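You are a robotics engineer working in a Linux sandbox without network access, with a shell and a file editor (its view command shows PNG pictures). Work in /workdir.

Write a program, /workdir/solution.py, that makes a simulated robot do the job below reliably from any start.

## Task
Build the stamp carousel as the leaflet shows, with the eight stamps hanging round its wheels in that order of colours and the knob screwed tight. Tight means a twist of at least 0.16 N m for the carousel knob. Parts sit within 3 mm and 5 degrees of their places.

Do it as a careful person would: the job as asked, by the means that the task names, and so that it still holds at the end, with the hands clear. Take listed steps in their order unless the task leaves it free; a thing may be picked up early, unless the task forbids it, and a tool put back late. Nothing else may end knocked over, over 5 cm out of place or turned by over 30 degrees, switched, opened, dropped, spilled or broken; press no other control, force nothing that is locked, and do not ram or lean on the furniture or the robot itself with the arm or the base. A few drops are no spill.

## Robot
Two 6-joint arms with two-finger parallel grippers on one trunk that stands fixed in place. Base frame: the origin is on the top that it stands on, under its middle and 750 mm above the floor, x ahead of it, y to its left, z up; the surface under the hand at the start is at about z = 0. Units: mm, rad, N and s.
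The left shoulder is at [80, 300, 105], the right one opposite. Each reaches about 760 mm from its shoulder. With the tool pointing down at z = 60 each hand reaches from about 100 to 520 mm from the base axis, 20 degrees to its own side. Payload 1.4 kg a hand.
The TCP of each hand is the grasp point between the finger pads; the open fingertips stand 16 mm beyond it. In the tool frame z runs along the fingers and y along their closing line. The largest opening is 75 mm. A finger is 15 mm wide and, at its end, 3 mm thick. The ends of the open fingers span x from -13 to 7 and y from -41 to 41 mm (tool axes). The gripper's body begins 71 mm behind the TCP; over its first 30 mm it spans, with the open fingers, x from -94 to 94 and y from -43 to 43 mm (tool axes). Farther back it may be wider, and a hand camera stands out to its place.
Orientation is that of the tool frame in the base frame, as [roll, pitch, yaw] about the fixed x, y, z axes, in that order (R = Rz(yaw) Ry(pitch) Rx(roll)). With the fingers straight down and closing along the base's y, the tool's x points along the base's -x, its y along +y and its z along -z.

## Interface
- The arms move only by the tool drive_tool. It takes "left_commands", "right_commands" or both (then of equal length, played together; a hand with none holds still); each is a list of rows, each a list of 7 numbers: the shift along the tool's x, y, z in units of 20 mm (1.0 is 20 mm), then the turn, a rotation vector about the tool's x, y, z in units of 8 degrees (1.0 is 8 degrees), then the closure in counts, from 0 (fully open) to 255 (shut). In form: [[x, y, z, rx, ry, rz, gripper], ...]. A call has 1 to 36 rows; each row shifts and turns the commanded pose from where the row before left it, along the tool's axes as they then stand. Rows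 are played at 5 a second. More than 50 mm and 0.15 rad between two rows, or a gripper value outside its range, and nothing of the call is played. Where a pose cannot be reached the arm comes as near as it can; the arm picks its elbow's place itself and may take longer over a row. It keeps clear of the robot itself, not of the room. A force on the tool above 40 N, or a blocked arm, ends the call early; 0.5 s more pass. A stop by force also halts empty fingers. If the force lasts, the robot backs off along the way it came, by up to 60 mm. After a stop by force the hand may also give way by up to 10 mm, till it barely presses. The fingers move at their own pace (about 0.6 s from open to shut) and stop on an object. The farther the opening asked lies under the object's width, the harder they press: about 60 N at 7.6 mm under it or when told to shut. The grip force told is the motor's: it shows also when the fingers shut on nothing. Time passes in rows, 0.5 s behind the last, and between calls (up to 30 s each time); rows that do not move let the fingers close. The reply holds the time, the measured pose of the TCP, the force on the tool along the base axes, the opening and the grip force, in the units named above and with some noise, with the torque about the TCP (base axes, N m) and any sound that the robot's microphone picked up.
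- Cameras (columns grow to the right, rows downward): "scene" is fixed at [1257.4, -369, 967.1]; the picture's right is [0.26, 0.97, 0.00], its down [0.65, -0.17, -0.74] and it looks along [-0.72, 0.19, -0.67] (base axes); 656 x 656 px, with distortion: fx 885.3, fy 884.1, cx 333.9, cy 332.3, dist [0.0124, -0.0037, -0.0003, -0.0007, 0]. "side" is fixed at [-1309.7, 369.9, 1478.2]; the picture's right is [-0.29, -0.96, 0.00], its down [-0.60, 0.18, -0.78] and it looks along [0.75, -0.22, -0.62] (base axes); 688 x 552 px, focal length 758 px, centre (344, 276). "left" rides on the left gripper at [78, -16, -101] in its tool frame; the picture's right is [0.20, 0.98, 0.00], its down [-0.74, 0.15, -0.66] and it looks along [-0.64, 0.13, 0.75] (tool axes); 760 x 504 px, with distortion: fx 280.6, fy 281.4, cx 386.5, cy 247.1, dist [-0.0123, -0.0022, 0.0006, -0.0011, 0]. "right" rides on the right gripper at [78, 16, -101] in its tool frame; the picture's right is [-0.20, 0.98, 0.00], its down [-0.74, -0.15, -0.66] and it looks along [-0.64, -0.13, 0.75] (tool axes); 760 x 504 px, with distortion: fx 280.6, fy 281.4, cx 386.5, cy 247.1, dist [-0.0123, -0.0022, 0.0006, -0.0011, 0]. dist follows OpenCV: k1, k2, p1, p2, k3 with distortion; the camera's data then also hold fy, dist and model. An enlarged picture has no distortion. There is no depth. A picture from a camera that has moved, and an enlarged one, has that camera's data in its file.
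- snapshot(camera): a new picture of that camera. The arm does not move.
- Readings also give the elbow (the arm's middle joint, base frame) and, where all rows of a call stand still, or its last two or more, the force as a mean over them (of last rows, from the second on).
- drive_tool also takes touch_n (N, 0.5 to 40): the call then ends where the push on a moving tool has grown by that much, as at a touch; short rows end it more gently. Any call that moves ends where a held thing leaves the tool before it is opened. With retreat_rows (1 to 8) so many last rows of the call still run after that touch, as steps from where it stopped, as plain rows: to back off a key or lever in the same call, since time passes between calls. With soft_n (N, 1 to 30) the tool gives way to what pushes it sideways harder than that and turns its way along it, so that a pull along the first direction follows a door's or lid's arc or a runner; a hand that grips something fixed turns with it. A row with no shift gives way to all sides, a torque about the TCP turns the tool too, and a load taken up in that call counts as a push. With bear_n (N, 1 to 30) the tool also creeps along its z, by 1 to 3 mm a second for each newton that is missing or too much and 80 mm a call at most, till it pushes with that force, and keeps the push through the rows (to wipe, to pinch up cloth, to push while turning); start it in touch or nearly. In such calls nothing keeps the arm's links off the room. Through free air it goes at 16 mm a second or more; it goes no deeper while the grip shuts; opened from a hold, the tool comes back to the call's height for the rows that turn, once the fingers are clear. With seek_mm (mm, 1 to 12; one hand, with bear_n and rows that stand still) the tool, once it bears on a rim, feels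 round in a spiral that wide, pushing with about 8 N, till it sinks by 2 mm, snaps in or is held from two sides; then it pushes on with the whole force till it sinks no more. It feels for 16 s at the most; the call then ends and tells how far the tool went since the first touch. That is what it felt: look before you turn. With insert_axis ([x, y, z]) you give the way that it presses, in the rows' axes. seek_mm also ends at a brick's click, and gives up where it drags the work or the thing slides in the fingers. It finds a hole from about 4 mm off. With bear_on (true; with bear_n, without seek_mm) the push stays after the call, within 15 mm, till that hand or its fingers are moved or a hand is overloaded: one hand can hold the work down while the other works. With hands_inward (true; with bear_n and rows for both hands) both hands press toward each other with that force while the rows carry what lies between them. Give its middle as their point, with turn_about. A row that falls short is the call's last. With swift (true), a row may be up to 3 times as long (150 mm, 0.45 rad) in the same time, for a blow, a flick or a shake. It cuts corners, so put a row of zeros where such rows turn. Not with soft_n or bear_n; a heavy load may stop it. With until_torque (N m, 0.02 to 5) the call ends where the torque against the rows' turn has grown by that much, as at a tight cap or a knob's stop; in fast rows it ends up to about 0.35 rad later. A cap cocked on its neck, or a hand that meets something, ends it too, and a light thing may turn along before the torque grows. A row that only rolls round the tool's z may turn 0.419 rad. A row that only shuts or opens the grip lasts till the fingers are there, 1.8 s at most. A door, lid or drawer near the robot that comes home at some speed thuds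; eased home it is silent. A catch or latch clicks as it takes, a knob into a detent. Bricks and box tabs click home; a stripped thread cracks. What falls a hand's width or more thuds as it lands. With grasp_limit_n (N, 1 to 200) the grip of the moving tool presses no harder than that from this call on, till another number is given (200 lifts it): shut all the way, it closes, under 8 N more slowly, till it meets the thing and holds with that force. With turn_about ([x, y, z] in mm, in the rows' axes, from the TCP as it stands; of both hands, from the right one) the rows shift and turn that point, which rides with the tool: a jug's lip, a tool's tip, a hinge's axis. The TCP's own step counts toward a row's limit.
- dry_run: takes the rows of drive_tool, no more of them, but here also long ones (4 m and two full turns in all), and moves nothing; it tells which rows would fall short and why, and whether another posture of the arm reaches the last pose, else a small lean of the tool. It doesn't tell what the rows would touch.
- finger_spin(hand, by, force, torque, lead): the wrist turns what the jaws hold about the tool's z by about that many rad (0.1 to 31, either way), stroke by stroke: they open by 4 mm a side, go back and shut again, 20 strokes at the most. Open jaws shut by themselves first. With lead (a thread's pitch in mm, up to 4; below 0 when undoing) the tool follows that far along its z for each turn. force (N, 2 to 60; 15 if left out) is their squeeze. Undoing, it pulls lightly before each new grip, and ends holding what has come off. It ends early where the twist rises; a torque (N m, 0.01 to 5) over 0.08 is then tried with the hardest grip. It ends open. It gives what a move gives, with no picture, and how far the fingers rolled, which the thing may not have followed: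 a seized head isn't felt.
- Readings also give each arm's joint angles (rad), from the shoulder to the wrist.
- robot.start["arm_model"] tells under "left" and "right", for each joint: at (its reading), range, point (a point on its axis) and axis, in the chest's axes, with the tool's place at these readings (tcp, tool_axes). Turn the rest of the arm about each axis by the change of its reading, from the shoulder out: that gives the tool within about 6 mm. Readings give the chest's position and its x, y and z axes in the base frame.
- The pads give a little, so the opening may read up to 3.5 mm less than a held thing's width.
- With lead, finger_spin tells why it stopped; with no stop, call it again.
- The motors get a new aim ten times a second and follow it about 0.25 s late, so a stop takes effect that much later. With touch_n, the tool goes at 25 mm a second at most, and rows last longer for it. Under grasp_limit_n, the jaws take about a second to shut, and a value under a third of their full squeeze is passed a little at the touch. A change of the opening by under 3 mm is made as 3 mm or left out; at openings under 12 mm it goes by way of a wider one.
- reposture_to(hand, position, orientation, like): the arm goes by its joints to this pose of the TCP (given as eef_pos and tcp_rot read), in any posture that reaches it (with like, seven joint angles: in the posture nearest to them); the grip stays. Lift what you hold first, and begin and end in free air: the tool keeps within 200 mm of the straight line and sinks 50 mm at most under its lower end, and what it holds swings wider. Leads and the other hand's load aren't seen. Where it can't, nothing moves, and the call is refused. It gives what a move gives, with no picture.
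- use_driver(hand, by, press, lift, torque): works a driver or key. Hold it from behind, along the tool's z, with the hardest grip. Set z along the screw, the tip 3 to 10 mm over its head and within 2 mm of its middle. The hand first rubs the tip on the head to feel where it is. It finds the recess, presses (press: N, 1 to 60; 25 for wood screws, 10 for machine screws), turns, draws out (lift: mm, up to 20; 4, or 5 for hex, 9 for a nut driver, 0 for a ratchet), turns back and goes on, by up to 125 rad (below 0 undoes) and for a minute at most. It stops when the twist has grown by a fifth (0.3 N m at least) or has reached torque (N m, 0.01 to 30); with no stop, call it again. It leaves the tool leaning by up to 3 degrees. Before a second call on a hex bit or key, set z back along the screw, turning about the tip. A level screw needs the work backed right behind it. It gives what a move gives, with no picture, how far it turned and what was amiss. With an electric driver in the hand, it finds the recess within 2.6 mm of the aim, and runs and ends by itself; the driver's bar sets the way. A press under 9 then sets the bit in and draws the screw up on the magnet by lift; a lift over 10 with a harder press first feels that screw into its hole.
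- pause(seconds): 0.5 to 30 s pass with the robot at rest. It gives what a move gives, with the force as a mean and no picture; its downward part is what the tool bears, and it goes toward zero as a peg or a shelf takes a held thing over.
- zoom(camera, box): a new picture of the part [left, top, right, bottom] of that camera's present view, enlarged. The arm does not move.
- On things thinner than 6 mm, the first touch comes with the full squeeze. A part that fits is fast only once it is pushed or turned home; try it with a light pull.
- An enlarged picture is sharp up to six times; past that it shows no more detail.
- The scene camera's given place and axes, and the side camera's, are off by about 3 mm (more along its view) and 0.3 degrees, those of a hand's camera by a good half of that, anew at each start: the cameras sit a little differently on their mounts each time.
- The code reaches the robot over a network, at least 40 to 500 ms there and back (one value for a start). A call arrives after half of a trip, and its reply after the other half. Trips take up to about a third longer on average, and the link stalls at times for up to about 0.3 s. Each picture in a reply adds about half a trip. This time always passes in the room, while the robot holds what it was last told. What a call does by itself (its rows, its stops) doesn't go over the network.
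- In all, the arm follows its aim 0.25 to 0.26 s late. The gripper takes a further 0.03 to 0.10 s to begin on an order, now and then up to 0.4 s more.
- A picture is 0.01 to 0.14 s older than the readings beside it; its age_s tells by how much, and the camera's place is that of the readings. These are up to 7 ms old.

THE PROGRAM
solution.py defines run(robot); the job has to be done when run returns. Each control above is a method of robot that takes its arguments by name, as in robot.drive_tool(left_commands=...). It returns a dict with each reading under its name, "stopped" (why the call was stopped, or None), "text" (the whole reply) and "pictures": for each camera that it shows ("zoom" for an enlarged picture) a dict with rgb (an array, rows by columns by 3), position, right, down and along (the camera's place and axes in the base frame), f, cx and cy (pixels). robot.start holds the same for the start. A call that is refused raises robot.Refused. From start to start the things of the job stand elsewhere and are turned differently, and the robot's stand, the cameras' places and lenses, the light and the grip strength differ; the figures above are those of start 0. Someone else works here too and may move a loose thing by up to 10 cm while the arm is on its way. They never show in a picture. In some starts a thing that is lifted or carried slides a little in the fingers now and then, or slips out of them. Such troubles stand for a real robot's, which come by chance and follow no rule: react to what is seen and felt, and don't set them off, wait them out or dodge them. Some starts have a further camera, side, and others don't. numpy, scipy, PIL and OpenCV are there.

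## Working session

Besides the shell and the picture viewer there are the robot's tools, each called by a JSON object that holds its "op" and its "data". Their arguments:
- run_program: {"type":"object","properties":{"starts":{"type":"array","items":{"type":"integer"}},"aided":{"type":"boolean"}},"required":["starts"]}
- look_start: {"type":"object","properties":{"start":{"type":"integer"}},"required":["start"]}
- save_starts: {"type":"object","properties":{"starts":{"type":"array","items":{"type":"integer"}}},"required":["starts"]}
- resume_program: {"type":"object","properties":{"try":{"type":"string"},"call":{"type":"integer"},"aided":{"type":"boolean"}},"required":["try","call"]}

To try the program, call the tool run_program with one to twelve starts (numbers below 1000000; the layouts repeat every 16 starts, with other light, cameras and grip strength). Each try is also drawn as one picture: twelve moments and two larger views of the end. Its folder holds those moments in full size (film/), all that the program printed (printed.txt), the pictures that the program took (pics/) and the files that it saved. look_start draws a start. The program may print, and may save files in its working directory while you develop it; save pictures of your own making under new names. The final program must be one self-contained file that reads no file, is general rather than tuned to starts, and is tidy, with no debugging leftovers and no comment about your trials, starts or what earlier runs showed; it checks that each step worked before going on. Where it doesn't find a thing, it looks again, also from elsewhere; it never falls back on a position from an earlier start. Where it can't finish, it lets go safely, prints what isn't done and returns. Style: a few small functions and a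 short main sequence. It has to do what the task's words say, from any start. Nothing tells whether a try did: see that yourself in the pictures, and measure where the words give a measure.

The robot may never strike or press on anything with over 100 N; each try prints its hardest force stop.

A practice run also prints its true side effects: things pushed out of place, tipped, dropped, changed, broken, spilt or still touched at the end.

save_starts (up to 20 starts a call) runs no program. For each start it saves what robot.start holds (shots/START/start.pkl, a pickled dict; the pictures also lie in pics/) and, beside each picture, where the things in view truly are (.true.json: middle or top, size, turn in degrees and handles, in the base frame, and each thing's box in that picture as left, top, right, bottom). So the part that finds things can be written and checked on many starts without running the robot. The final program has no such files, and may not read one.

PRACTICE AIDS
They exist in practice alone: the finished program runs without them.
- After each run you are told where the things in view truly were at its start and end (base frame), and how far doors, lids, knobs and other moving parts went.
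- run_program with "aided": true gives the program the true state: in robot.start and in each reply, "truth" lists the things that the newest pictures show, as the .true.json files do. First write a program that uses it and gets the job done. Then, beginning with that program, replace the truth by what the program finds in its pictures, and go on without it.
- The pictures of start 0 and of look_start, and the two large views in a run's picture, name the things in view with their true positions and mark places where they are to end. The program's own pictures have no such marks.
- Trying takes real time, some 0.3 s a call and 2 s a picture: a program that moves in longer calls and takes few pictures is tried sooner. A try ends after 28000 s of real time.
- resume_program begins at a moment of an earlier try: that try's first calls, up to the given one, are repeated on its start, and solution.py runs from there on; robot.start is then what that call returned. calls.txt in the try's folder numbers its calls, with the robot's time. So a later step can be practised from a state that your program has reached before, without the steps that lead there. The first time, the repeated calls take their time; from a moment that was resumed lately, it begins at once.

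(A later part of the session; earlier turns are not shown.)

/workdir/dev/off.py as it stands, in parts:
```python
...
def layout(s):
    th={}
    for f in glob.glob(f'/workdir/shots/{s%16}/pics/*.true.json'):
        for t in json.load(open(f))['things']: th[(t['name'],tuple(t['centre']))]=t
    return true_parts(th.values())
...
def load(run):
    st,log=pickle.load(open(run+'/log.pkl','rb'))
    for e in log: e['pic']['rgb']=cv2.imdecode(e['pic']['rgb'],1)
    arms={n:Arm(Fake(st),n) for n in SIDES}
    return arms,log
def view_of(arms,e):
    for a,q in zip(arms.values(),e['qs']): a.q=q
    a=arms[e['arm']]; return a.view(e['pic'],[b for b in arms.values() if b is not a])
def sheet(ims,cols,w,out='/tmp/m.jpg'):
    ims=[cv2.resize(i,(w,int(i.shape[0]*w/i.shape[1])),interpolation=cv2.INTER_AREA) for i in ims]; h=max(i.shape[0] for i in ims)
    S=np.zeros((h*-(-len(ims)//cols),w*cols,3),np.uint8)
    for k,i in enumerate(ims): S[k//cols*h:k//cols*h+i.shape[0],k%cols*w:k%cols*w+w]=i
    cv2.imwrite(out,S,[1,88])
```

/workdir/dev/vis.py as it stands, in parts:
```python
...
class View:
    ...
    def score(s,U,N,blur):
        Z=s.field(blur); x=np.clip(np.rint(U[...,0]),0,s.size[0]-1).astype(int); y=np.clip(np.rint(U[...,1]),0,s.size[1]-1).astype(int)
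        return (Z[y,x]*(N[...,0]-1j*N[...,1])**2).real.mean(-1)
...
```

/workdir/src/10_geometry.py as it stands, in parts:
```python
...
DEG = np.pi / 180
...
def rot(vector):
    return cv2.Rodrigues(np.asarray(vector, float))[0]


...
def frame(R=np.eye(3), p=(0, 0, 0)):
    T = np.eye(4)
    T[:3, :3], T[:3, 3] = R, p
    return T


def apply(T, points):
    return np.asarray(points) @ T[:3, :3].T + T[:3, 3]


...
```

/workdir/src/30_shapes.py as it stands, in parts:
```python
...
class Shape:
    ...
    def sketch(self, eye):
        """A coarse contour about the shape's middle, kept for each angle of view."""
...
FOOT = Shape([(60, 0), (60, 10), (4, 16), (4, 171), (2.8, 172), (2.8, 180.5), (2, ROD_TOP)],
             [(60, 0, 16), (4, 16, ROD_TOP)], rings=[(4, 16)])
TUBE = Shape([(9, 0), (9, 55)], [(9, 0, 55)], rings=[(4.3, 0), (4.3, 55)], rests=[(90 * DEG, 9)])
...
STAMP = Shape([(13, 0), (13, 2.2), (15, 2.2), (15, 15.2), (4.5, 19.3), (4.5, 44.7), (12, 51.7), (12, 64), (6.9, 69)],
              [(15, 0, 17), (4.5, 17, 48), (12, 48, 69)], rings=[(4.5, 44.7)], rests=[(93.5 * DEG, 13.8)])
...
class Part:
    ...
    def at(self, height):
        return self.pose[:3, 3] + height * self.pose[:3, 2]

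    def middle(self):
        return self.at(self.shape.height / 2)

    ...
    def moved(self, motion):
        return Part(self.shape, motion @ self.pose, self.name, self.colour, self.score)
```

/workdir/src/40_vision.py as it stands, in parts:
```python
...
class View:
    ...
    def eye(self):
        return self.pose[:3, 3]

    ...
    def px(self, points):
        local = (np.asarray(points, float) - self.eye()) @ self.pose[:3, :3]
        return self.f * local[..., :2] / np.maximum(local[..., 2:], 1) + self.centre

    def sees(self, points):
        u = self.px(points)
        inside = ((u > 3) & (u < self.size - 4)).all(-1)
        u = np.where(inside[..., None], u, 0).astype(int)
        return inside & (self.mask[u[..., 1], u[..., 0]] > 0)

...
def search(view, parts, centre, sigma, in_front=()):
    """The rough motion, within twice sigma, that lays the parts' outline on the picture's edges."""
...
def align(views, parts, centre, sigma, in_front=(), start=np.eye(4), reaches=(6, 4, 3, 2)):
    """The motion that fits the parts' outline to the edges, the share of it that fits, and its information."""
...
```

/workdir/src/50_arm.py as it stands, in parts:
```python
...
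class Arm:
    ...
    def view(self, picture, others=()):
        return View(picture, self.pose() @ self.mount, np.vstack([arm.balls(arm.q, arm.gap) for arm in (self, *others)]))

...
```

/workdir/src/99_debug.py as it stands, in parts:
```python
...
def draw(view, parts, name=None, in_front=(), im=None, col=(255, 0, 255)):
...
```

{"op": "run_program", "data": {"starts": [161,274,500,726,839,952,1065,1178,1291,1404,1630,1743], "aided": true}}

```text
start 161: the program ran to its end; ended at 83 s after 56 calls; force stops 0; side effects: none; picture: runs/012_start161/film.png
truly, at the start (base frame, mm): carousel foot middle [324.0, -73.0, 91.0], turned -48.0 degrees; spacer tube middle [106.0, 92.0, 36.0], turned -45.0 degrees; large stamp wheel middle [253.0, 147.0, 19.0], turned -45.0 degrees; urgent stamp middle [440.0, -272.0, 43.0], turned -34.0 degrees; shipped stamp middle [62.0, 126.0, 35.0], turned -119.0 degrees; checked stamp middle [458.0, -362.0, 43.0], turned -34.0 degrees; draft stamp middle [107.0, 1.0, 43.0], turned -103.0 degrees; void stamp middle [103.0, -105.0, 14.0], turned 134.0 degrees; spacer tube middle [626.0, -272.0, 36.0], turned -65.0 degrees; small stamp wheel middle [536.0, -199.0, 19.0], turned -34.0 degrees; filed stamp middle [191.0, 59.0, 43.0], turned -89.0 degrees; received stamp middle [404.0, -326.0, 43.0], turned -34.0 degrees; export stamp middle [494.0, -308.0, 43.0], turned -34.0 degrees; carousel knob middle [665.0, -227.0, 20.0], turned 142.0 degrees; tape roll middle [403.0, 382.0, 24.0], turned -135.0 degrees; right stamp board middle [519.0, -270.0, 12.0], turned -34.0 degrees
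truly, at the end (base frame, mm): carousel foot middle [324.0, -73.0, 91.0], turned -48.0 degrees; spacer tube middle [106.0, 92.0, 36.0], turned -45.0 degrees; large stamp wheel middle [253.0, 147.0, 19.0], turned -45.0 degrees; urgent stamp middle [440.0, -272.0, 43.0], turned -34.0 degrees; shipped stamp middle [62.0, 126.0, 35.0], turned -119.0 degrees; checked stamp middle [458.0, -362.0, 43.0], turned -34.0 degrees; draft stamp middle [107.0, 1.0, 43.0], turned -103.0 degrees; void stamp middle [103.0, -105.0, 14.0], turned 134.0 degrees; spacer tube middle [626.0, -272.0, 36.0], turned -65.0 degrees; small stamp wheel middle [536.0, -199.0, 19.0], turned -34.0 degrees; filed stamp middle [191.0, 59.0, 43.0], turned -89.0 degrees; received stamp middle [404.0, -326.0, 43.0], turned -34.0 degrees; export stamp middle [494.0, -308.0, 43.0], turned -34.0 degrees; carousel knob middle [665.0, -227.0, 20.0], turned 142.0 degrees; left stamp board middle [205.0, 99.0, 12.0], turned -45.0 degrees; tape roll middle [403.0, 382.0, 24.0], turned -135.0 degrees

start 274: the program ran to its end; ended at 83 s after 56 calls; force stops 0; side effects: none; picture: runs/012_start274/film.png
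truly, at the start (base frame, mm): carousel foot middle [371.0, -48.0, 91.0], turned -47.0 degrees; spacer tube middle [82.0, 131.0, 28.0], turned 122.0 degrees; large stamp wheel middle [313.0, 123.0, 19.0], turned 135.0 degrees; urgent stamp middle [443.0, -225.0, 43.0], turned -41.0 degrees; shipped stamp middle [173.0, -25.0, 43.0], turned -45.0 degrees; checked stamp middle [450.0, -316.0, 43.0], turned -41.0 degrees; draft stamp middle [173.0, 67.0, 43.0], turned -45.0 degrees; void stamp middle [109.0, 68.0, 43.0], turned -62.0 degrees; spacer tube middle [645.0, -92.0, 8.0], turned -39.0 degrees; small stamp wheel middle [547.0, -164.0, 19.0], turned -41.0 degrees; filed stamp middle [214.0, 6.0, 43.0], turned -112.0 degrees; received stamp middle [400.0, -274.0, 43.0], turned -41.0 degrees; export stamp middle [492.0, -267.0, 43.0], turned -41.0 degrees; carousel knob middle [704.0, -240.0, 12.0], turned -129.0 degrees; tape roll middle [403.0, 382.0, 24.0], turned -135.0 degrees; right stamp board middle [521.0, -233.0, 12.0], turned -41.0 degrees
truly, at the end (base frame, mm): carousel foot middle [371.0, -48.0, 91.0], turned -47.0 degrees; spacer tube middle [82.0, 131.0, 28.0], turned 122.0 degrees; large stamp wheel middle [313.0, 123.0, 19.0], turned 135.0 degrees; urgent stamp middle [443.0, -225.0, 43.0], turned -41.0 degrees; shipped stamp middle [173.0, -25.0, 43.0], turned -45.0 degrees; checked stamp middle [450.0, -316.0, 43.0], turned -41.0 degrees; draft stamp middle [173.0, 67.0, 43.0], turned -45.0 degrees; void stamp middle [109.0, 68.0, 43.0], turned -62.0 degrees; spacer tube middle [645.0, -92.0, 8.0], turned -39.0 degrees; small stamp wheel middle [547.0, -164.0, 19.0], turned -41.0 degrees; filed stamp middle [214.0, 6.0, 43.0], turned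 -112.0 degrees; received stamp middle [400.0, -274.0, 43.0], turned -41.0 degrees; export stamp middle [492.0, -267.0, 43.0], turned -41.0 degrees; carousel knob middle [704.0, -240.0, 12.0], turned -129.0 degrees; left stamp board middle [205.0, 99.0, 12.0], turned -45.0 degrees; tape roll middle [403.0, 382.0, 24.0], turned -135.0 degrees

start 500: the program crashed; ended at 8 s after 3 calls; force stops 0; side effects: none; picture: runs/012_start500/film.png
truly, at the start (base frame, mm): carousel foot middle [271.0, 133.0, 91.0], turned -177.0 degrees; spacer tube middle [254.0, 459.0, 28.0], turned 148.0 degrees; large stamp wheel middle [421.0, 320.0, 19.0], turned 7.0 degrees; urgent stamp middle [284.0, -68.0, 43.0], turned -93.0 degrees; shipped stamp middle [186.0, 279.0, 43.0], turned 16.0 degrees; checked stamp middle [215.0, -129.0, 43.0], turned -93.0 degrees; draft stamp middle [265.0, 256.0, 43.0], turned 72.0 degrees; void stamp middle [315.0, 291.0, 43.0], turned 85.0 degrees; spacer tube middle [246.0, -196.0, 36.0], turned -93.0 degrees; small stamp wheel middle [415.0, -69.0, 19.0], turned -6.0 degrees; filed stamp middle [219.0, 331.0, 43.0], turned -101.0 degrees; received stamp middle [219.0, -64.0, 43.0], turned -93.0 degrees; export stamp middle [430.0, -213.0, 43.0], turned -25.0 degrees; carousel knob middle [373.0, -274.0, 12.0], turned 74.0 degrees; left stamp board middle [315.0, 325.0, 12.0], turned -90.0 degrees; ballpoint pen middle [271.0, -320.0, 4.0], turned -172.0 degrees
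truly, at the end (base frame, mm): carousel foot middle [271.0, 133.0, 91.0], turned -177.0 degrees; spacer tube middle [254.0, 459.0, 28.0], turned 148.0 degrees; large stamp wheel middle [421.0, 320.0, 19.0], turned 7.0 degrees; urgent stamp middle [284.0, -68.0, 43.0], turned -93.0 degrees; shipped stamp middle [186.0, 279.0, 43.0], turned 16.0 degrees; checked stamp middle [215.0, -129.0, 43.0], turned -93.0 degrees; draft stamp middle [265.0, 256.0, 43.0], turned 72.0 degrees; void stamp middle [315.0, 291.0, 43.0], turned 85.0 degrees; spacer tube middle [246.0, -196.0, 36.0], turned -93.0 degrees; small stamp wheel middle [415.0, -69.0, 19.0], turned -6.0 degrees; filed stamp middle [219.0, 331.0, 43.0], turned -101.0 degrees; received stamp middle [219.0, -64.0, 43.0], turned -93.0 degrees; export stamp middle [430.0, -213.0, 43.0], turned -25.0 degrees; carousel knob middle [373.0, -274.0, 12.0], turned 74.0 degrees; right stamp board middle [325.0, -135.0, 12.0], turned -93.0 degrees; ballpoint pen middle [271.0, -320.0, 4.0], turned -172.0 degrees
Traceback (most recent call last):
  File "solution.py", line 587, in run
    a.swing(q); keep(a,'cal',a.zoom([130,0,630,331])); debug(a.name,d,tilt)
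    ~~~~~~~^^^
  File "solution.py", line 495, in swing
    poses = [self.pose(q) for q in np.linspace(a, b, 9)]
                                   ~~~~~~~~~~~^^^^^^^^^
TypeError: unsupported operand type(s) for -: 'NoneType' and 'float'

start 726: the program ran to its end; ended at 102 s after 56 calls; force stops 0; side effects: none; picture: runs/012_start726/film.png
truly, at the start (base frame, mm): carousel foot middle [351.0, -51.0, 91.0], turned -57.0 degrees; spacer tube middle [112.0, 69.0, 36.0], turned -108.0 degrees; large stamp wheel middle [235.0, 173.0, 19.0], turned -37.0 degrees; urgent stamp middle [440.0, -224.0, 43.0], turned -49.0 degrees; shipped stamp middle [89.0, 116.0, 43.0], turned -91.0 degrees; checked stamp middle [434.0, -316.0, 43.0], turned -49.0 degrees; draft stamp middle [173.0, 67.0, 43.0], turned -45.0 degrees; void stamp middle [154.0, -4.0, 43.0], turned 127.0 degrees; spacer tube middle [502.0, -342.0, 36.0], turned -49.0 degrees; small stamp wheel middle [615.0, -166.0, 19.0], turned -140.0 degrees; filed stamp middle [219.0, 21.0, 43.0], turned -45.0 degrees; received stamp middle [391.0, -266.0, 43.0], turned -49.0 degrees; export stamp middle [483.0, -273.0, 43.0], turned -49.0 degrees; carousel knob middle [666.0, -312.0, 12.0], turned -117.0 degrees; right stamp board middle [517.0, -244.0, 12.0], turned -49.0 degrees; tape roll middle [403.0, 382.0, 24.0], turned -135.0 degrees
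truly, at the end (base frame, mm): carousel foot middle [351.0, -51.0, 91.0], turned -57.0 degrees; spacer tube middle [112.0, 69.0, 36.0], turned -108.0 degrees; large stamp wheel middle [235.0, 173.0, 19.0], turned -37.0 degrees; urgent stamp middle [440.0, -224.0, 43.0], turned -49.0 degrees; shipped stamp middle [89.0, 116.0, 43.0], turned -91.0 degrees; checked stamp middle [434.0, -316.0, 43.0], turned -49.0 degrees; draft stamp middle [173.0, 67.0, 43.0], turned -45.0 degrees; void stamp middle [154.0, -4.0, 43.0], turned 127.0 degrees; spacer tube middle [502.0, -342.0, 36.0], turned -49.0 degrees; small stamp wheel middle [615.0, -166.0, 19.0], turned -140.0 degrees; filed stamp middle [219.0, 21.0, 43.0], turned -45.0 degrees; received stamp middle [391.0, -266.0, 43.0], turned -49.0 degrees; export stamp middle [483.0, -273.0, 43.0], turned -49.0 degrees; carousel knob middle [666.0, -312.0, 12.0], turned -117.0 degrees; left stamp board middle [205.0, 99.0, 12.0], turned -45.0 degrees; tape roll middle [403.0, 382.0, 24.0], turned -135.0 degrees

start 839: the program ran to its end; ended at 91 s after 56 calls; force stops 0; side effects: none; picture: runs/012_start839/film.png
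truly, at the start (base frame, mm): carousel foot middle [313.0, -4.0, 91.0], turned -94.0 degrees; spacer tube middle [241.0, 269.0, 36.0], turned 99.0 degrees; large stamp wheel middle [388.0, 184.0, 19.0], turned 2.0 degrees; urgent stamp middle [437.0, -314.0, 43.0], turned -133.0 degrees; shipped stamp middle [205.0, 160.0, 43.0], turned -90.0 degrees; checked stamp middle [193.0, -268.0, 43.0], turned -80.0 degrees; draft stamp middle [255.0, 318.0, 43.0], turned 26.0 degrees; void stamp middle [85.0, 167.0, 14.0], turned 78.0 degrees; spacer tube middle [391.0, -307.0, 36.0], turned 17.0 degrees; small stamp wheel middle [398.0, -189.0, 19.0], turned -148.0 degrees; filed stamp middle [270.0, 160.0, 43.0], turned -90.0 degrees; received stamp middle [181.0, -204.0, 43.0], turned -80.0 degrees; export stamp middle [257.0, -256.0, 43.0], turned -80.0 degrees; carousel knob middle [329.0, -316.0, 20.0], turned -80.0 degrees; left stamp board middle [315.0, 225.0, 12.0], turned -90.0 degrees; right stamp board middle [301.0, -248.0, 12.0], turned -80.0 degrees
truly, at the end (base frame, mm): carousel foot middle [313.0, -4.0, 91.0], turned -94.0 degrees; spacer tube middle [241.0, 269.0, 36.0], turned 99.0 degrees; large stamp wheel middle [388.0, 184.0, 19.0], turned 2.0 degrees; urgent stamp middle [437.0, -314.0, 43.0], turned -133.0 degrees; shipped stamp middle [205.0, 160.0, 43.0], turned -90.0 degrees; checked stamp middle [193.0, -268.0, 43.0], turned -80.0 degrees; draft stamp middle [255.0, 318.0, 43.0], turned 26.0 degrees; void stamp middle [85.0, 167.0, 14.0], turned 78.0 degrees; spacer tube middle [391.0, -307.0, 36.0], turned 17.0 degrees; small stamp wheel middle [398.0, -189.0, 19.0], turned -148.0 degrees; filed stamp middle [270.0, 160.0, 43.0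], turned -90.0 degrees; received stamp middle [181.0, -204.0, 43.0], turned -80.0 degrees; export stamp middle [257.0, -256.0, 43.0], turned -80.0 degrees; carousel knob middle [329.0, -316.0, 20.0], turned -80.0 degrees; left stamp board middle [315.0, 225.0, 12.0], turned -90.0 degrees; right stamp board middle [301.0, -248.0, 12.0], turned -80.0 degrees

start 952: the program ran to its end; ended at 83 s after 56 calls; force stops 0; side effects: none; picture: runs/012_start952/film.png
truly, at the start (base frame, mm): carousel foot middle [365.0, -43.0, 91.0], turned -67.0 degrees; spacer tube middle [125.0, 53.0, 36.0], turned 66.0 degrees; large stamp wheel middle [251.0, 179.0, 19.0], turned -59.0 degrees; urgent stamp middle [449.0, -210.0, 43.0], turned -39.0 degrees; shipped stamp middle [144.0, 2.0, 43.0], turned -86.0 degrees; checked stamp middle [459.0, -302.0, 43.0], turned -39.0 degrees; draft stamp middle [173.0, 67.0, 43.0], turned -45.0 degrees; void stamp middle [36.0, 169.0, 14.0], turned -137.0 degrees; spacer tube middle [615.0, -220.0, 36.0], turned 168.0 degrees; small stamp wheel middle [581.0, -114.0, 19.0], turned -123.0 degrees; filed stamp middle [205.0, -16.0, 43.0], turned 75.0 degrees; received stamp middle [409.0, -261.0, 43.0], turned -39.0 degrees; export stamp middle [500.0, -251.0, 43.0], turned -39.0 degrees; carousel knob middle [696.0, -257.0, 12.0], turned 54.0 degrees; tape roll middle [403.0, 382.0, 24.0], turned -135.0 degrees; right stamp board middle [528.0, -216.0, 12.0], turned -39.0 degrees
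truly, at the end (base frame, mm): carousel foot middle [365.0, -43.0, 91.0], turned -67.0 degrees; spacer tube middle [125.0, 53.0, 36.0], turned 66.0 degrees; large stamp wheel middle [251.0, 179.0, 19.0], turned -59.0 degrees; urgent stamp middle [449.0, -210.0, 43.0], turned -39.0 degrees; shipped stamp middle [144.0, 2.0, 43.0], turned -86.0 degrees; checked stamp middle [459.0, -302.0, 43.0], turned -39.0 degrees; draft stamp middle [173.0, 67.0, 43.0], turned -45.0 degrees; void stamp middle [36.0, 169.0, 14.0], turned -137.0 degrees; spacer tube middle [615.0, -220.0, 36.0], turned 168.0 degrees; small stamp wheel middle [581.0, -114.0, 19.0], turned -123.0 degrees; filed stamp middle [205.0, -16.0, 43.0], turned 75.0 degrees; received stamp middle [409.0, -261.0, 43.0], turned -39.0 degrees; export stamp middle [500.0, -251.0, 43.0], turned -39.0 degrees; carousel knob middle [696.0, -257.0, 12.0], turned 54.0 degrees; left stamp board middle [205.0, 99.0, 12.0], turned -45.0 degrees; tape roll middle [403.0, 382.0, 24.0], turned -135.0 degrees

start 1065: the program crashed; ended at 8 s after 3 calls; force stops 0; side effects: none; picture: runs/012_start1065/film.png
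truly, at the start (base frame, mm): carousel foot middle [324.0, 116.0, 91.0], turned -80.0 degrees; spacer tube middle [202.0, 434.0, 28.0], turned 103.0 degrees; large stamp wheel middle [393.0, 308.0, 19.0], turned -93.0 degrees; urgent stamp middle [273.0, -106.0, 43.0], turned -86.0 degrees; shipped stamp middle [151.0, 260.0, 35.0], turned 127.0 degrees; checked stamp middle [213.0, -175.0, 43.0], turned -86.0 degrees; draft stamp middle [279.0, 314.0, 43.0], turned -93.0 degrees; void stamp middle [204.0, 338.0, 43.0], turned 137.0 degrees; spacer tube middle [252.0, -237.0, 36.0], turned -86.0 degrees; small stamp wheel middle [440.0, -204.0, 19.0], turned -5.0 degrees; filed stamp middle [236.0, 249.0, 43.0], turned 29.0 degrees; received stamp middle [463.0, -92.0, 43.0], turned 41.0 degrees; export stamp middle [366.0, -115.0, 43.0], turned 85.0 degrees; carousel knob middle [342.0, -239.0, 20.0], turned -86.0 degrees; left stamp board middle [324.0, 312.0, 12.0], turned -93.0 degrees; ballpoint pen middle [271.0, -320.0, 4.0], turned -172.0 degrees
truly, at the end (base frame, mm): carousel foot middle [324.0, 116.0, 91.0], turned -80.0 degrees; spacer tube middle [202.0, 434.0, 28.0], turned 103.0 degrees; large stamp wheel middle [393.0, 308.0, 19.0], turned -93.0 degrees; urgent stamp middle [273.0, -106.0, 43.0], turned -86.0 degrees; shipped stamp middle [151.0, 260.0, 35.0], turned 127.0 degrees; checked stamp middle [213.0, -175.0, 43.0], turned -86.0 degrees; draft stamp middle [279.0, 314.0, 43.0], turned -93.0 degrees; void stamp middle [204.0, 338.0, 43.0], turned 137.0 degrees; spacer tube middle [252.0, -237.0, 36.0], turned -86.0 degrees; small stamp wheel middle [440.0, -204.0, 19.0], turned -5.0 degrees; filed stamp middle [236.0, 249.0, 43.0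], turned 29.0 degrees; received stamp middle [463.0, -92.0, 43.0], turned 41.0 degrees; export stamp middle [366.0, -115.0, 43.0], turned 85.0 degrees; carousel knob middle [342.0, -239.0, 20.0], turned -86.0 degrees; right stamp board middle [322.0, -168.0, 12.0], turned -86.0 degrees; ballpoint pen middle [271.0, -320.0, 4.0], turned -172.0 degrees
Traceback (most recent call last):
  File "solution.py", line 587, in run
    a.swing(q); keep(a,'cal',a.zoom([130,0,630,331])); debug(a.name,d,tilt)
    ~~~~~~~^^^
  File "solution.py", line 495, in swing
    poses = [self.pose(q) for q in np.linspace(a, b, 9)]
                                   ~~~~~~~~~~~^^^^^^^^^
TypeError: unsupported operand type(s) for -: 'NoneType' and 'float'

start 1178: the program ran to its end; ended at 99 s after 56 calls; force stops 0; side effects: none; picture: runs/012_start1178/film.png
truly, at the start (base frame, mm): carousel foot middle [378.0, 160.0, 91.0], turned -111.0 degrees; spacer tube middle [257.0, 502.0, 28.0], turned -107.0 degrees; large stamp wheel middle [424.0, 347.0, 19.0], turned 10.0 degrees; urgent stamp middle [291.0, -46.0, 43.0], turned -85.0 degrees; shipped stamp middle [135.0, 317.0, 14.0], turned 80.0 degrees; checked stamp middle [232.0, -115.0, 43.0], turned -85.0 degrees; draft stamp middle [264.0, 319.0, 43.0], turned -71.0 degrees; void stamp middle [307.0, 400.0, 43.0], turned 159.0 degrees; spacer tube middle [272.0, -177.0, 36.0], turned -85.0 degrees; small stamp wheel middle [441.0, -22.0, 19.0], turned -8.0 degrees; filed stamp middle [249.0, 386.0, 43.0], turned 7.0 degrees; received stamp middle [384.0, -132.0, 43.0], turned -17.0 degrees; export stamp middle [436.0, -197.0, 43.0], turned -71.0 degrees; carousel knob middle [466.0, -122.0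, 20.0], turned -32.0 degrees; ballpoint pen middle [321.0, -270.0, 4.0], turned -172.0 degrees; left stamp board middle [365.0, 375.0, 12.0], turned -90.0 degrees
truly, at the end (base frame, mm): carousel foot middle [378.0, 160.0, 91.0], turned -111.0 degrees; spacer tube middle [257.0, 502.0, 28.0], turned -107.0 degrees; large stamp wheel middle [424.0, 347.0, 19.0], turned 10.0 degrees; urgent stamp middle [291.0, -46.0, 43.0], turned -85.0 degrees; shipped stamp middle [135.0, 317.0, 14.0], turned 80.0 degrees; checked stamp middle [232.0, -115.0, 43.0], turned -85.0 degrees; draft stamp middle [264.0, 319.0, 43.0], turned -71.0 degrees; void stamp middle [307.0, 400.0, 43.0], turned 159.0 degrees; spacer tube middle [272.0, -177.0, 36.0], turned -85.0 degrees; small stamp wheel middle [441.0, -22.0, 19.0], turned -8.0 degrees; filed stamp middle [249.0, 386.0, 43.0], turned 7.0 degrees; received stamp middle [384.0, -132.0, 43.0], turned -17.0 degrees; export stamp middle [436.0, -197.0, 43.0], turned -71.0 degrees; carousel knob middle [466.0, -122.0, 20.0], turned -32.0 degrees; ballpoint pen middle [321.0, -270.0, 4.0], turned -172.0 degrees; right stamp board middle [341.0, -107.0, 12.0], turned -85.0 degrees
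truly, parts that move: file cover turns from 0 (shut) to 178 (open) degrees: -0 at the start, -0 to -0 on the way, -0 at the end

start 1291: the program crashed; ended at 8 s after 3 calls; force stops 0; side effects: none; picture: runs/012_start1291/film.png
truly, at the start (base frame, mm): carousel foot middle [358.0, 186.0, 91.0], turned 86.0 degrees; spacer tube middle [221.0, 371.0, 36.0], turned 80.0 degrees; large stamp wheel middle [442.0, 406.0, 19.0], turned -81.0 degrees; urgent stamp middle [479.0, -262.0, 14.0], turned -15.0 degrees; shipped stamp middle [296.0, 472.0, 43.0], turned 150.0 degrees; checked stamp middle [255.0, -95.0, 43.0], turned -90.0 degrees; draft stamp middle [275.0, 329.0, 43.0], turned 0.0 degrees; void stamp middle [259.0, 373.0, 43.0], turned -88.0 degrees; spacer tube middle [290.0, -160.0, 36.0], turned -90.0 degrees; small stamp wheel middle [490.0, -19.0, 19.0], turned 175.0 degrees; filed stamp middle [327.0, 310.0, 43.0], turned -88.0 degrees; received stamp middle [255.0, -30.0, 43.0], turned -90.0 degrees; export stamp middle [320.0, -95.0, 43.0], turned -90.0 degrees; carousel knob middle [453.0, -154.0, 20.0], turned 89.0 degrees; left stamp board middle [369.0, 377.0, 12.0], turned -88.0 degrees; ballpoint pen middle [321.0, -270.0, 4.0], turned -172.0 degrees
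truly, at the end (base frame, mm): carousel foot middle [358.0, 186.0, 91.0], turned 86.0 degrees; spacer tube middle [221.0, 371.0, 36.0], turned 80.0 degrees; large stamp wheel middle [442.0, 406.0, 19.0], turned -81.0 degrees; urgent stamp middle [479.0, -262.0, 14.0], turned -15.0 degrees; shipped stamp middle [296.0, 472.0, 43.0], turned 150.0 degrees; checked stamp middle [255.0, -95.0, 43.0], turned -90.0 degrees; draft stamp middle [275.0, 329.0, 43.0], turned 0.0 degrees; void stamp middle [259.0, 373.0, 43.0], turned -88.0 degrees; spacer tube middle [290.0, -160.0, 36.0], turned -90.0 degrees; small stamp wheel middle [490.0, -19.0, 19.0], turned 175.0 degrees; filed stamp middle [327.0, 310.0, 43.0], turned -88.0 degrees; received stamp middle [255.0, -30.0, 43.0], turned -90.0 degrees; export stamp middle [320.0, -95.0, 43.0], turned -90.0 degrees; carousel knob middle [453.0, -154.0, 20.0], turned 89.0 degrees; ballpoint pen middle [321.0, -270.0, 4.0], turned -172.0 degrees; right stamp board middle [365.0, -95.0, 12.0], turned -90.0 degrees
Traceback (most recent call last):
  File "solution.py", line 587, in run
    a.swing(q); keep(a,'cal',a.zoom([130,0,630,331])); debug(a.name,d,tilt)
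    ~~~~~~~^^^
  File "solution.py", line 495, in swing
    poses = [self.pose(q) for q in np.linspace(a, b, 9)]
                                   ~~~~~~~~~~~^^^^^^^^^
TypeError: unsupported operand type(s) for -: 'NoneType' and 'float'

start 1404: the program ran to its end; ended at 96 s after 56 calls; force stops 0; side effects: none; picture: runs/012_start1404/film.png
truly, at the start (base frame, mm): carousel foot middle [335.0, 8.0, 91.0], turned -80.0 degrees; spacer tube middle [200.0, 269.0, 36.0], turned -151.0 degrees; large stamp wheel middle [397.0, 184.0, 19.0], turned -98.0 degrees; urgent stamp middle [259.0, -163.0, 43.0], turned -90.0 degrees; shipped stamp middle [205.0, 160.0, 43.0], turned -90.0 degrees; checked stamp middle [450.0, -393.0, 14.0], turned -10.0 degrees; draft stamp middle [254.0, 247.0, 43.0], turned -155.0 degrees; void stamp middle [205.0, 225.0, 43.0], turned -90.0 degrees; spacer tube middle [228.0, -292.0, 36.0], turned -90.0 degrees; small stamp wheel middle [403.0, -214.0, 19.0], turned 8.0 degrees; filed stamp middle [270.0, 160.0, 43.0], turned -90.0 degrees; received stamp middle [194.0, -162.0, 43.0], turned -90.0 degrees; export stamp middle [258.0, -228.0, 43.0], turned -90.0 degrees; carousel knob middle [386.0, -380.0, 12.0], turned 32.0 degrees; left stamp board middle [315.0, 225.0, 12.0], turned -90.0 degrees; right stamp board middle [303.0, -228.0, 12.0], turned -90.0 degrees
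truly, at the end (base frame, mm): carousel foot middle [335.0, 8.0, 91.0], turned -80.0 degrees; spacer tube middle [200.0, 269.0, 36.0], turned -151.0 degrees; large stamp wheel middle [397.0, 184.0, 19.0], turned -98.0 degrees; urgent stamp middle [259.0, -163.0, 43.0], turned -90.0 degrees; shipped stamp middle [205.0, 160.0, 43.0], turned -90.0 degrees; checked stamp middle [450.0, -393.0, 14.0], turned -10.0 degrees; draft stamp middle [254.0, 247.0, 43.0], turned -155.0 degrees; void stamp middle [205.0, 225.0, 43.0], turned -90.0 degrees; spacer tube middle [228.0, -292.0, 36.0], turned -90.0 degrees; small stamp wheel middle [403.0, -214.0, 19.0], turned 8.0 degrees; filed stamp middle [270.0, 160.0, 43.0], turned -90.0 degrees; received stamp middle [194.0, -162.0, 43.0], turned -90.0 degrees; export stamp middle [258.0, -228.0, 43.0], turned -90.0 degrees; carousel knob middle [386.0, -380.0, 12.0], turned 32.0 degrees; right stamp board middle [303.0, -228.0, 12.0], turned -90.0 degrees; left stamp board middle [315.0, 225.0, 12.0], turned -90.0 degrees

start 1630: the program ran to its end; ended at 100 s after 56 calls; force stops 0; side effects: none; picture: runs/012_start1630/film.png
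truly, at the start (base frame, mm): carousel foot middle [352.0, -30.0, 91.0], turned 152.0 degrees; spacer tube middle [207.0, 7.0, 36.0], turned 174.0 degrees; large stamp wheel middle [246.0, 160.0, 19.0], turned -41.0 degrees; urgent stamp middle [435.0, -221.0, 43.0], turned -47.0 degrees; shipped stamp middle [152.0, 5.0, 43.0], turned -40.0 degrees; checked stamp middle [432.0, -313.0, 43.0], turned -47.0 degrees; draft stamp middle [120.0, 44.0, 43.0], turned -168.0 degrees; void stamp middle [104.0, -102.0, 14.0], turned 128.0 degrees; spacer tube middle [714.0, -230.0, 28.0], turned 139.0 degrees; small stamp wheel middle [570.0, -138.0, 19.0], turned 138.0 degrees; filed stamp middle [66.0, -61.0, 14.0], turned 132.0 degrees; received stamp middle [388.0, -265.0, 43.0], turned -47.0 degrees; export stamp middle [480.0, -268.0, 43.0], turned -47.0 degrees; carousel knob middle [589.0, -265.0, 20.0], turned -60.0 degrees; tape roll middle [403.0, 382.0, 24.0], turned -135.0 degrees; right stamp board middle [513.0, -237.0, 12.0], turned -47.0 degrees
truly, at the end (base frame, mm): carousel foot middle [352.0, -30.0, 91.0], turned 152.0 degrees; spacer tube middle [207.0, 7.0, 36.0], turned 174.0 degrees; large stamp wheel middle [246.0, 160.0, 19.0], turned -41.0 degrees; urgent stamp middle [435.0, -221.0, 43.0], turned -47.0 degrees; shipped stamp middle [152.0, 5.0, 43.0], turned -40.0 degrees; checked stamp middle [432.0, -313.0, 43.0], turned -47.0 degrees; draft stamp middle [120.0, 44.0, 43.0], turned -168.0 degrees; void stamp middle [104.0, -102.0, 14.0], turned 128.0 degrees; spacer tube middle [714.0, -230.0, 28.0], turned 139.0 degrees; small stamp wheel middle [570.0, -138.0, 19.0], turned 138.0 degrees; filed stamp middle [66.0, -61.0, 14.0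], turned 132.0 degrees; received stamp middle [388.0, -265.0, 43.0], turned -47.0 degrees; export stamp middle [480.0, -268.0, 43.0], turned -47.0 degrees; carousel knob middle [589.0, -265.0, 20.0], turned -60.0 degrees; left stamp board middle [201.0, 108.0, 12.0], turned -41.0 degrees; tape roll middle [403.0, 382.0, 24.0], turned -135.0 degrees

start 1743: the program ran to its end; ended at 107 s after 56 calls; force stops 0; side effects: none; picture: runs/012_start1743/film.png
truly, at the start (base frame, mm): carousel foot middle [336.0, -58.0, 91.0], turned -39.0 degrees; spacer tube middle [106.0, 92.0, 36.0], turned -45.0 degrees; large stamp wheel middle [253.0, 147.0, 19.0], turned -45.0 degrees; urgent stamp middle [444.0, -214.0, 43.0], turned -41.0 degrees; shipped stamp middle [159.0, 80.0, 43.0], turned 73.0 degrees; checked stamp middle [451.0, -306.0, 43.0], turned -41.0 degrees; draft stamp middle [216.0, 23.0, 43.0], turned -7.0 degrees; void stamp middle [117.0, 42.0, 43.0], turned -168.0 degrees; spacer tube middle [651.0, -290.0, 28.0], turned 77.0 degrees; small stamp wheel middle [606.0, -148.0, 19.0], turned 39.0 degrees; filed stamp middle [27.0, 157.0, 14.0], turned 55.0 degrees; received stamp middle [401.0, -263.0, 43.0], turned -41.0 degrees; export stamp middle [493.0, -257.0, 43.0], turned -41.0 degrees; carousel knob middle [587.0, -259.0, 20.0], turned -41.0 degrees; tape roll middle [403.0, 382.0, 24.0], turned -135.0 degrees; right stamp board middle [523.0, -223.0, 12.0], turned -41.0 degrees
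truly, at the end (base frame, mm): carousel foot middle [336.0, -58.0, 91.0], turned -39.0 degrees; spacer tube middle [106.0, 92.0, 36.0], turned -45.0 degrees; large stamp wheel middle [253.0, 147.0, 19.0], turned -45.0 degrees; urgent stamp middle [444.0, -214.0, 43.0], turned -41.0 degrees; shipped stamp middle [159.0, 80.0, 43.0], turned 73.0 degrees; checked stamp middle [451.0, -306.0, 43.0], turned -41.0 degrees; draft stamp middle [216.0, 23.0, 43.0], turned -7.0 degrees; void stamp middle [117.0, 42.0, 43.0], turned -168.0 degrees; spacer tube middle [651.0, -290.0, 28.0], turned 77.0 degrees; small stamp wheel middle [606.0, -148.0, 19.0], turned 39.0 degrees; filed stamp middle [27.0, 157.0, 14.0], turned 55.0 degrees; received stamp middle [401.0, -263.0, 43.0], turned -41.0 degrees; export stamp middle [493.0, -257.0, 43.0], turned -41.0 degrees; carousel knob middle [587.0, -259.0, 20.0], turned -41.0 degrees; left stamp board middle [205.0, 99.0, 12.0], turned -45.0 degrees; tape roll middle [403.0, 382.0, 24.0], turned -135.0 degrees
```

```bash
cd /workdir
cat > src/45_find.py <<'E'
# ---------------------------------------------------------------- finding things

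STEP, TILE = 4, 15
GRID = np.stack(np.meshgrid(np.arange(-60, 780, STEP), np.arange(-570, 570, STEP), [4], indexing="ij"), -1)[:, :, 0]


def resting(shape, rest, place, yaw):
    """A part at rest on a surface at the place; yaw is where its top points if it lies."""
    R = rot(yaw * Z) @ rot(rest[0] * Y)
    return Part(shape, frame(R, place + rest[1] * Z - shape.height / 2 * R[:, 2]))


def darkness(view, points):
    """From 0 to 1: how black the picture is at the points."""
    grey = cv2.blur(view.rgb.max(2), (3, 3))
    x, y = np.moveaxis(view.px(points).clip(0, view.size - 1).astype(int), -1, 0)
    return np.clip(2.6 - 4 * grey[y, x] / np.percentile(grey, 65), 0, 1)


def scan(view, shape, rest, blur=2.5):
    """For each place of GRID: how well the shape at rest fits there (NaN if out of view), and at which yaw."""
    lying = abs(np.sin(rest[0])) > 0.5
    yaws = np.arange(0, 180 if shape is TUBE else 360, 15) * DEG if lying else [0.0]
    middles = GRID + rest[1] * Z
    seen = view.sees(middles) & (norm(middles - view.eye(), axis=2) < 750)
    fits, turns = np.full(seen.shape, np.nan), np.zeros(seen.shape)
    for i, j in product(*(range(0, n, TILE) for n in seen.shape)):
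        tile = np.s_[i:i + TILE, j:j + TILE]
        places = middles[tile][seen[tile]]
        if len(places):
            centre, scores = places.mean(0), []
            for yaw in yaws:
                R = rot(yaw * Z) @ rot(rest[0] * Y)
                points, tangents = shape.sketch((view.eye() - centre) @ R)
                scores.append(view.scores(centre + points @ R.T, tangents @ R.T, (places - centre)[:, None], blur))
            fits[tile][seen[tile]], turns[tile][seen[tile]] = np.max(scores, 0), np.take(yaws, np.argmax(scores, 0))
    if shape is not STAMP:
        fits *= 0.3 + 0.7 * darkness(view, GRID + (10 if shape is FOOT else rest[1] + 3) * Z)
    return fits, turns


def peaks(fits, count):
    fits = np.nan_to_num(fits)
    cells = np.argwhere((fits == maximum_filter(fits, 7)) & (fits > 0.05))
    return sorted(map(tuple, cells), key=lambda c: -fits[c])[:count]


def fit(view, part, sigma, in_front=()):
    """The part moved onto its outline in the view, with the share of the outline that fits as its score."""
    rough = search(view, [part], part.middle(), sigma, in_front)
    motion, share, _ = align([view], [part], part.middle(), sigma, in_front, rough)
    found = part.moved(motion)
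    found.score = share
    return found


def fit_foot(view, foot):
    """Fits the foot in a view whose camera may be off by several degrees."""
    for sigma in ([10, 10, 10, 0.05, 0.05, 1e-6], [3, 3, 3, 0.02, 0.02, 1e-6]):
        foot = fit(view, foot, sigma)
    return foot


def find_foot(view):
    """The best fit of the foot anywhere in a view that is not calibrated yet."""
    told, guesses = view.pose, []
    for error in np.arange(-7.5, 8, 2.5) * DEG:
        view.pose = told @ frame(rot(error * X))
        fits = scan(view, FOOT, FOOT.rests[0], 3)[0]
        guesses += [(fits[c], resting(FOOT, FOOT.rests[0], GRID[c], 0).moved(told @ inv(view.pose))) for c in peaks(fits, 2)]
    view.pose = told
    found = [fit_foot(view, foot) for _, foot in sorted(guesses, key=lambda g: -g[0])[:6]]
    return max(found, key=lambda foot: foot.score * darkness(view, foot.at(10) + 30 * np.array([X, Y, -X, -Y])).mean(), default=None)
E
cd dev; cat > t1.py <<'E'
from off import *
ims=[];out={}
for run in sorted(glob.glob('../runs/01[12]*/log.pkl')):
    run=run[:-8]; arms,log=load(run); P=layout(int(run.split('start')[1])); F=[p for p in P if p.shape is FOOT][0]
    t=time.time(); s=''; out[run]=[]
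    for e in log:
        if e['tag']=='survey' : continue
        v=view_of(arms,e); f=find_foot(v)
        s+=f" {f.score:.2f}/{norm(f.middle()-F.middle()):3.0f}"; out[run].append((e['arm'],e['qs'],apply(inv(v.pose),[f.at(0),f.at(182)]),f.score))
        if e['tag']=='home' or f.score<.5: ims.append(draw(v,[f])[:400])
    print(run[8:],s,round(time.time()-t))
pickle.dump(out,open('/tmp/feet.pkl','wb'))
sheet(ims,5,390)
E
python3 t1.py
```

```text
011_start0  0.86/ 23 0.93/  7 0.91/ 16 0.91/ 24 0.93/ 20 0.93/ 14 0.92/ 12 0.92/ 12 0.91/  5 0.94/ 13 10
012_start1178  0.95/  9 0.90/  6 0.89/  4 0.89/  8 0.81/ 15 0.91/ 13 0.92/ 13 0.90/ 11 8
012_start1404  0.90/ 43 0.91/ 24 0.93/ 34 0.93/ 44 0.91/ 18 0.87/ 21 0.96/ 17 0.92/ 13 8
012_start161  0.88/ 12 0.89/  5 0.93/  6 0.90/ 10 0.95/  6 0.93/  5 0.92/  4 0.95/  6 9
012_start1630  0.94/  8 0.90/  5 0.89/  6 0.91/  9 0.89/ 22 0.87/ 23 0.89/ 18 0.87/ 11 9
012_start1743  0.74/  7 0.93/  5 0.88/  7 0.84/  7 0.87/ 11 0.87/ 10 0.89/  9 0.93/  7 9
012_start274  0.87/ 15 0.90/ 10 0.91/ 12 0.86/ 13 0.87/  9 0.89/  2 0.88/  6 0.86/  8 8
012_start726  0.81/ 26 0.93/ 13 0.89/ 16 0.91/ 18 0.89/ 15 0.93/ 15 0.87/ 12 0.89/ 11 8
012_start839  0.89/ 23 0.93/ 17 0.88/ 23 0.93/ 28 0.88/ 10 0.90/  6 0.89/  7 0.82/  9 8
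012_start952  0.60/641 0.93/ 13 0.90/ 12 0.89/  8 0.89/ 22 0.90/ 14 0.88/ 15 0.92/ 13 8
```

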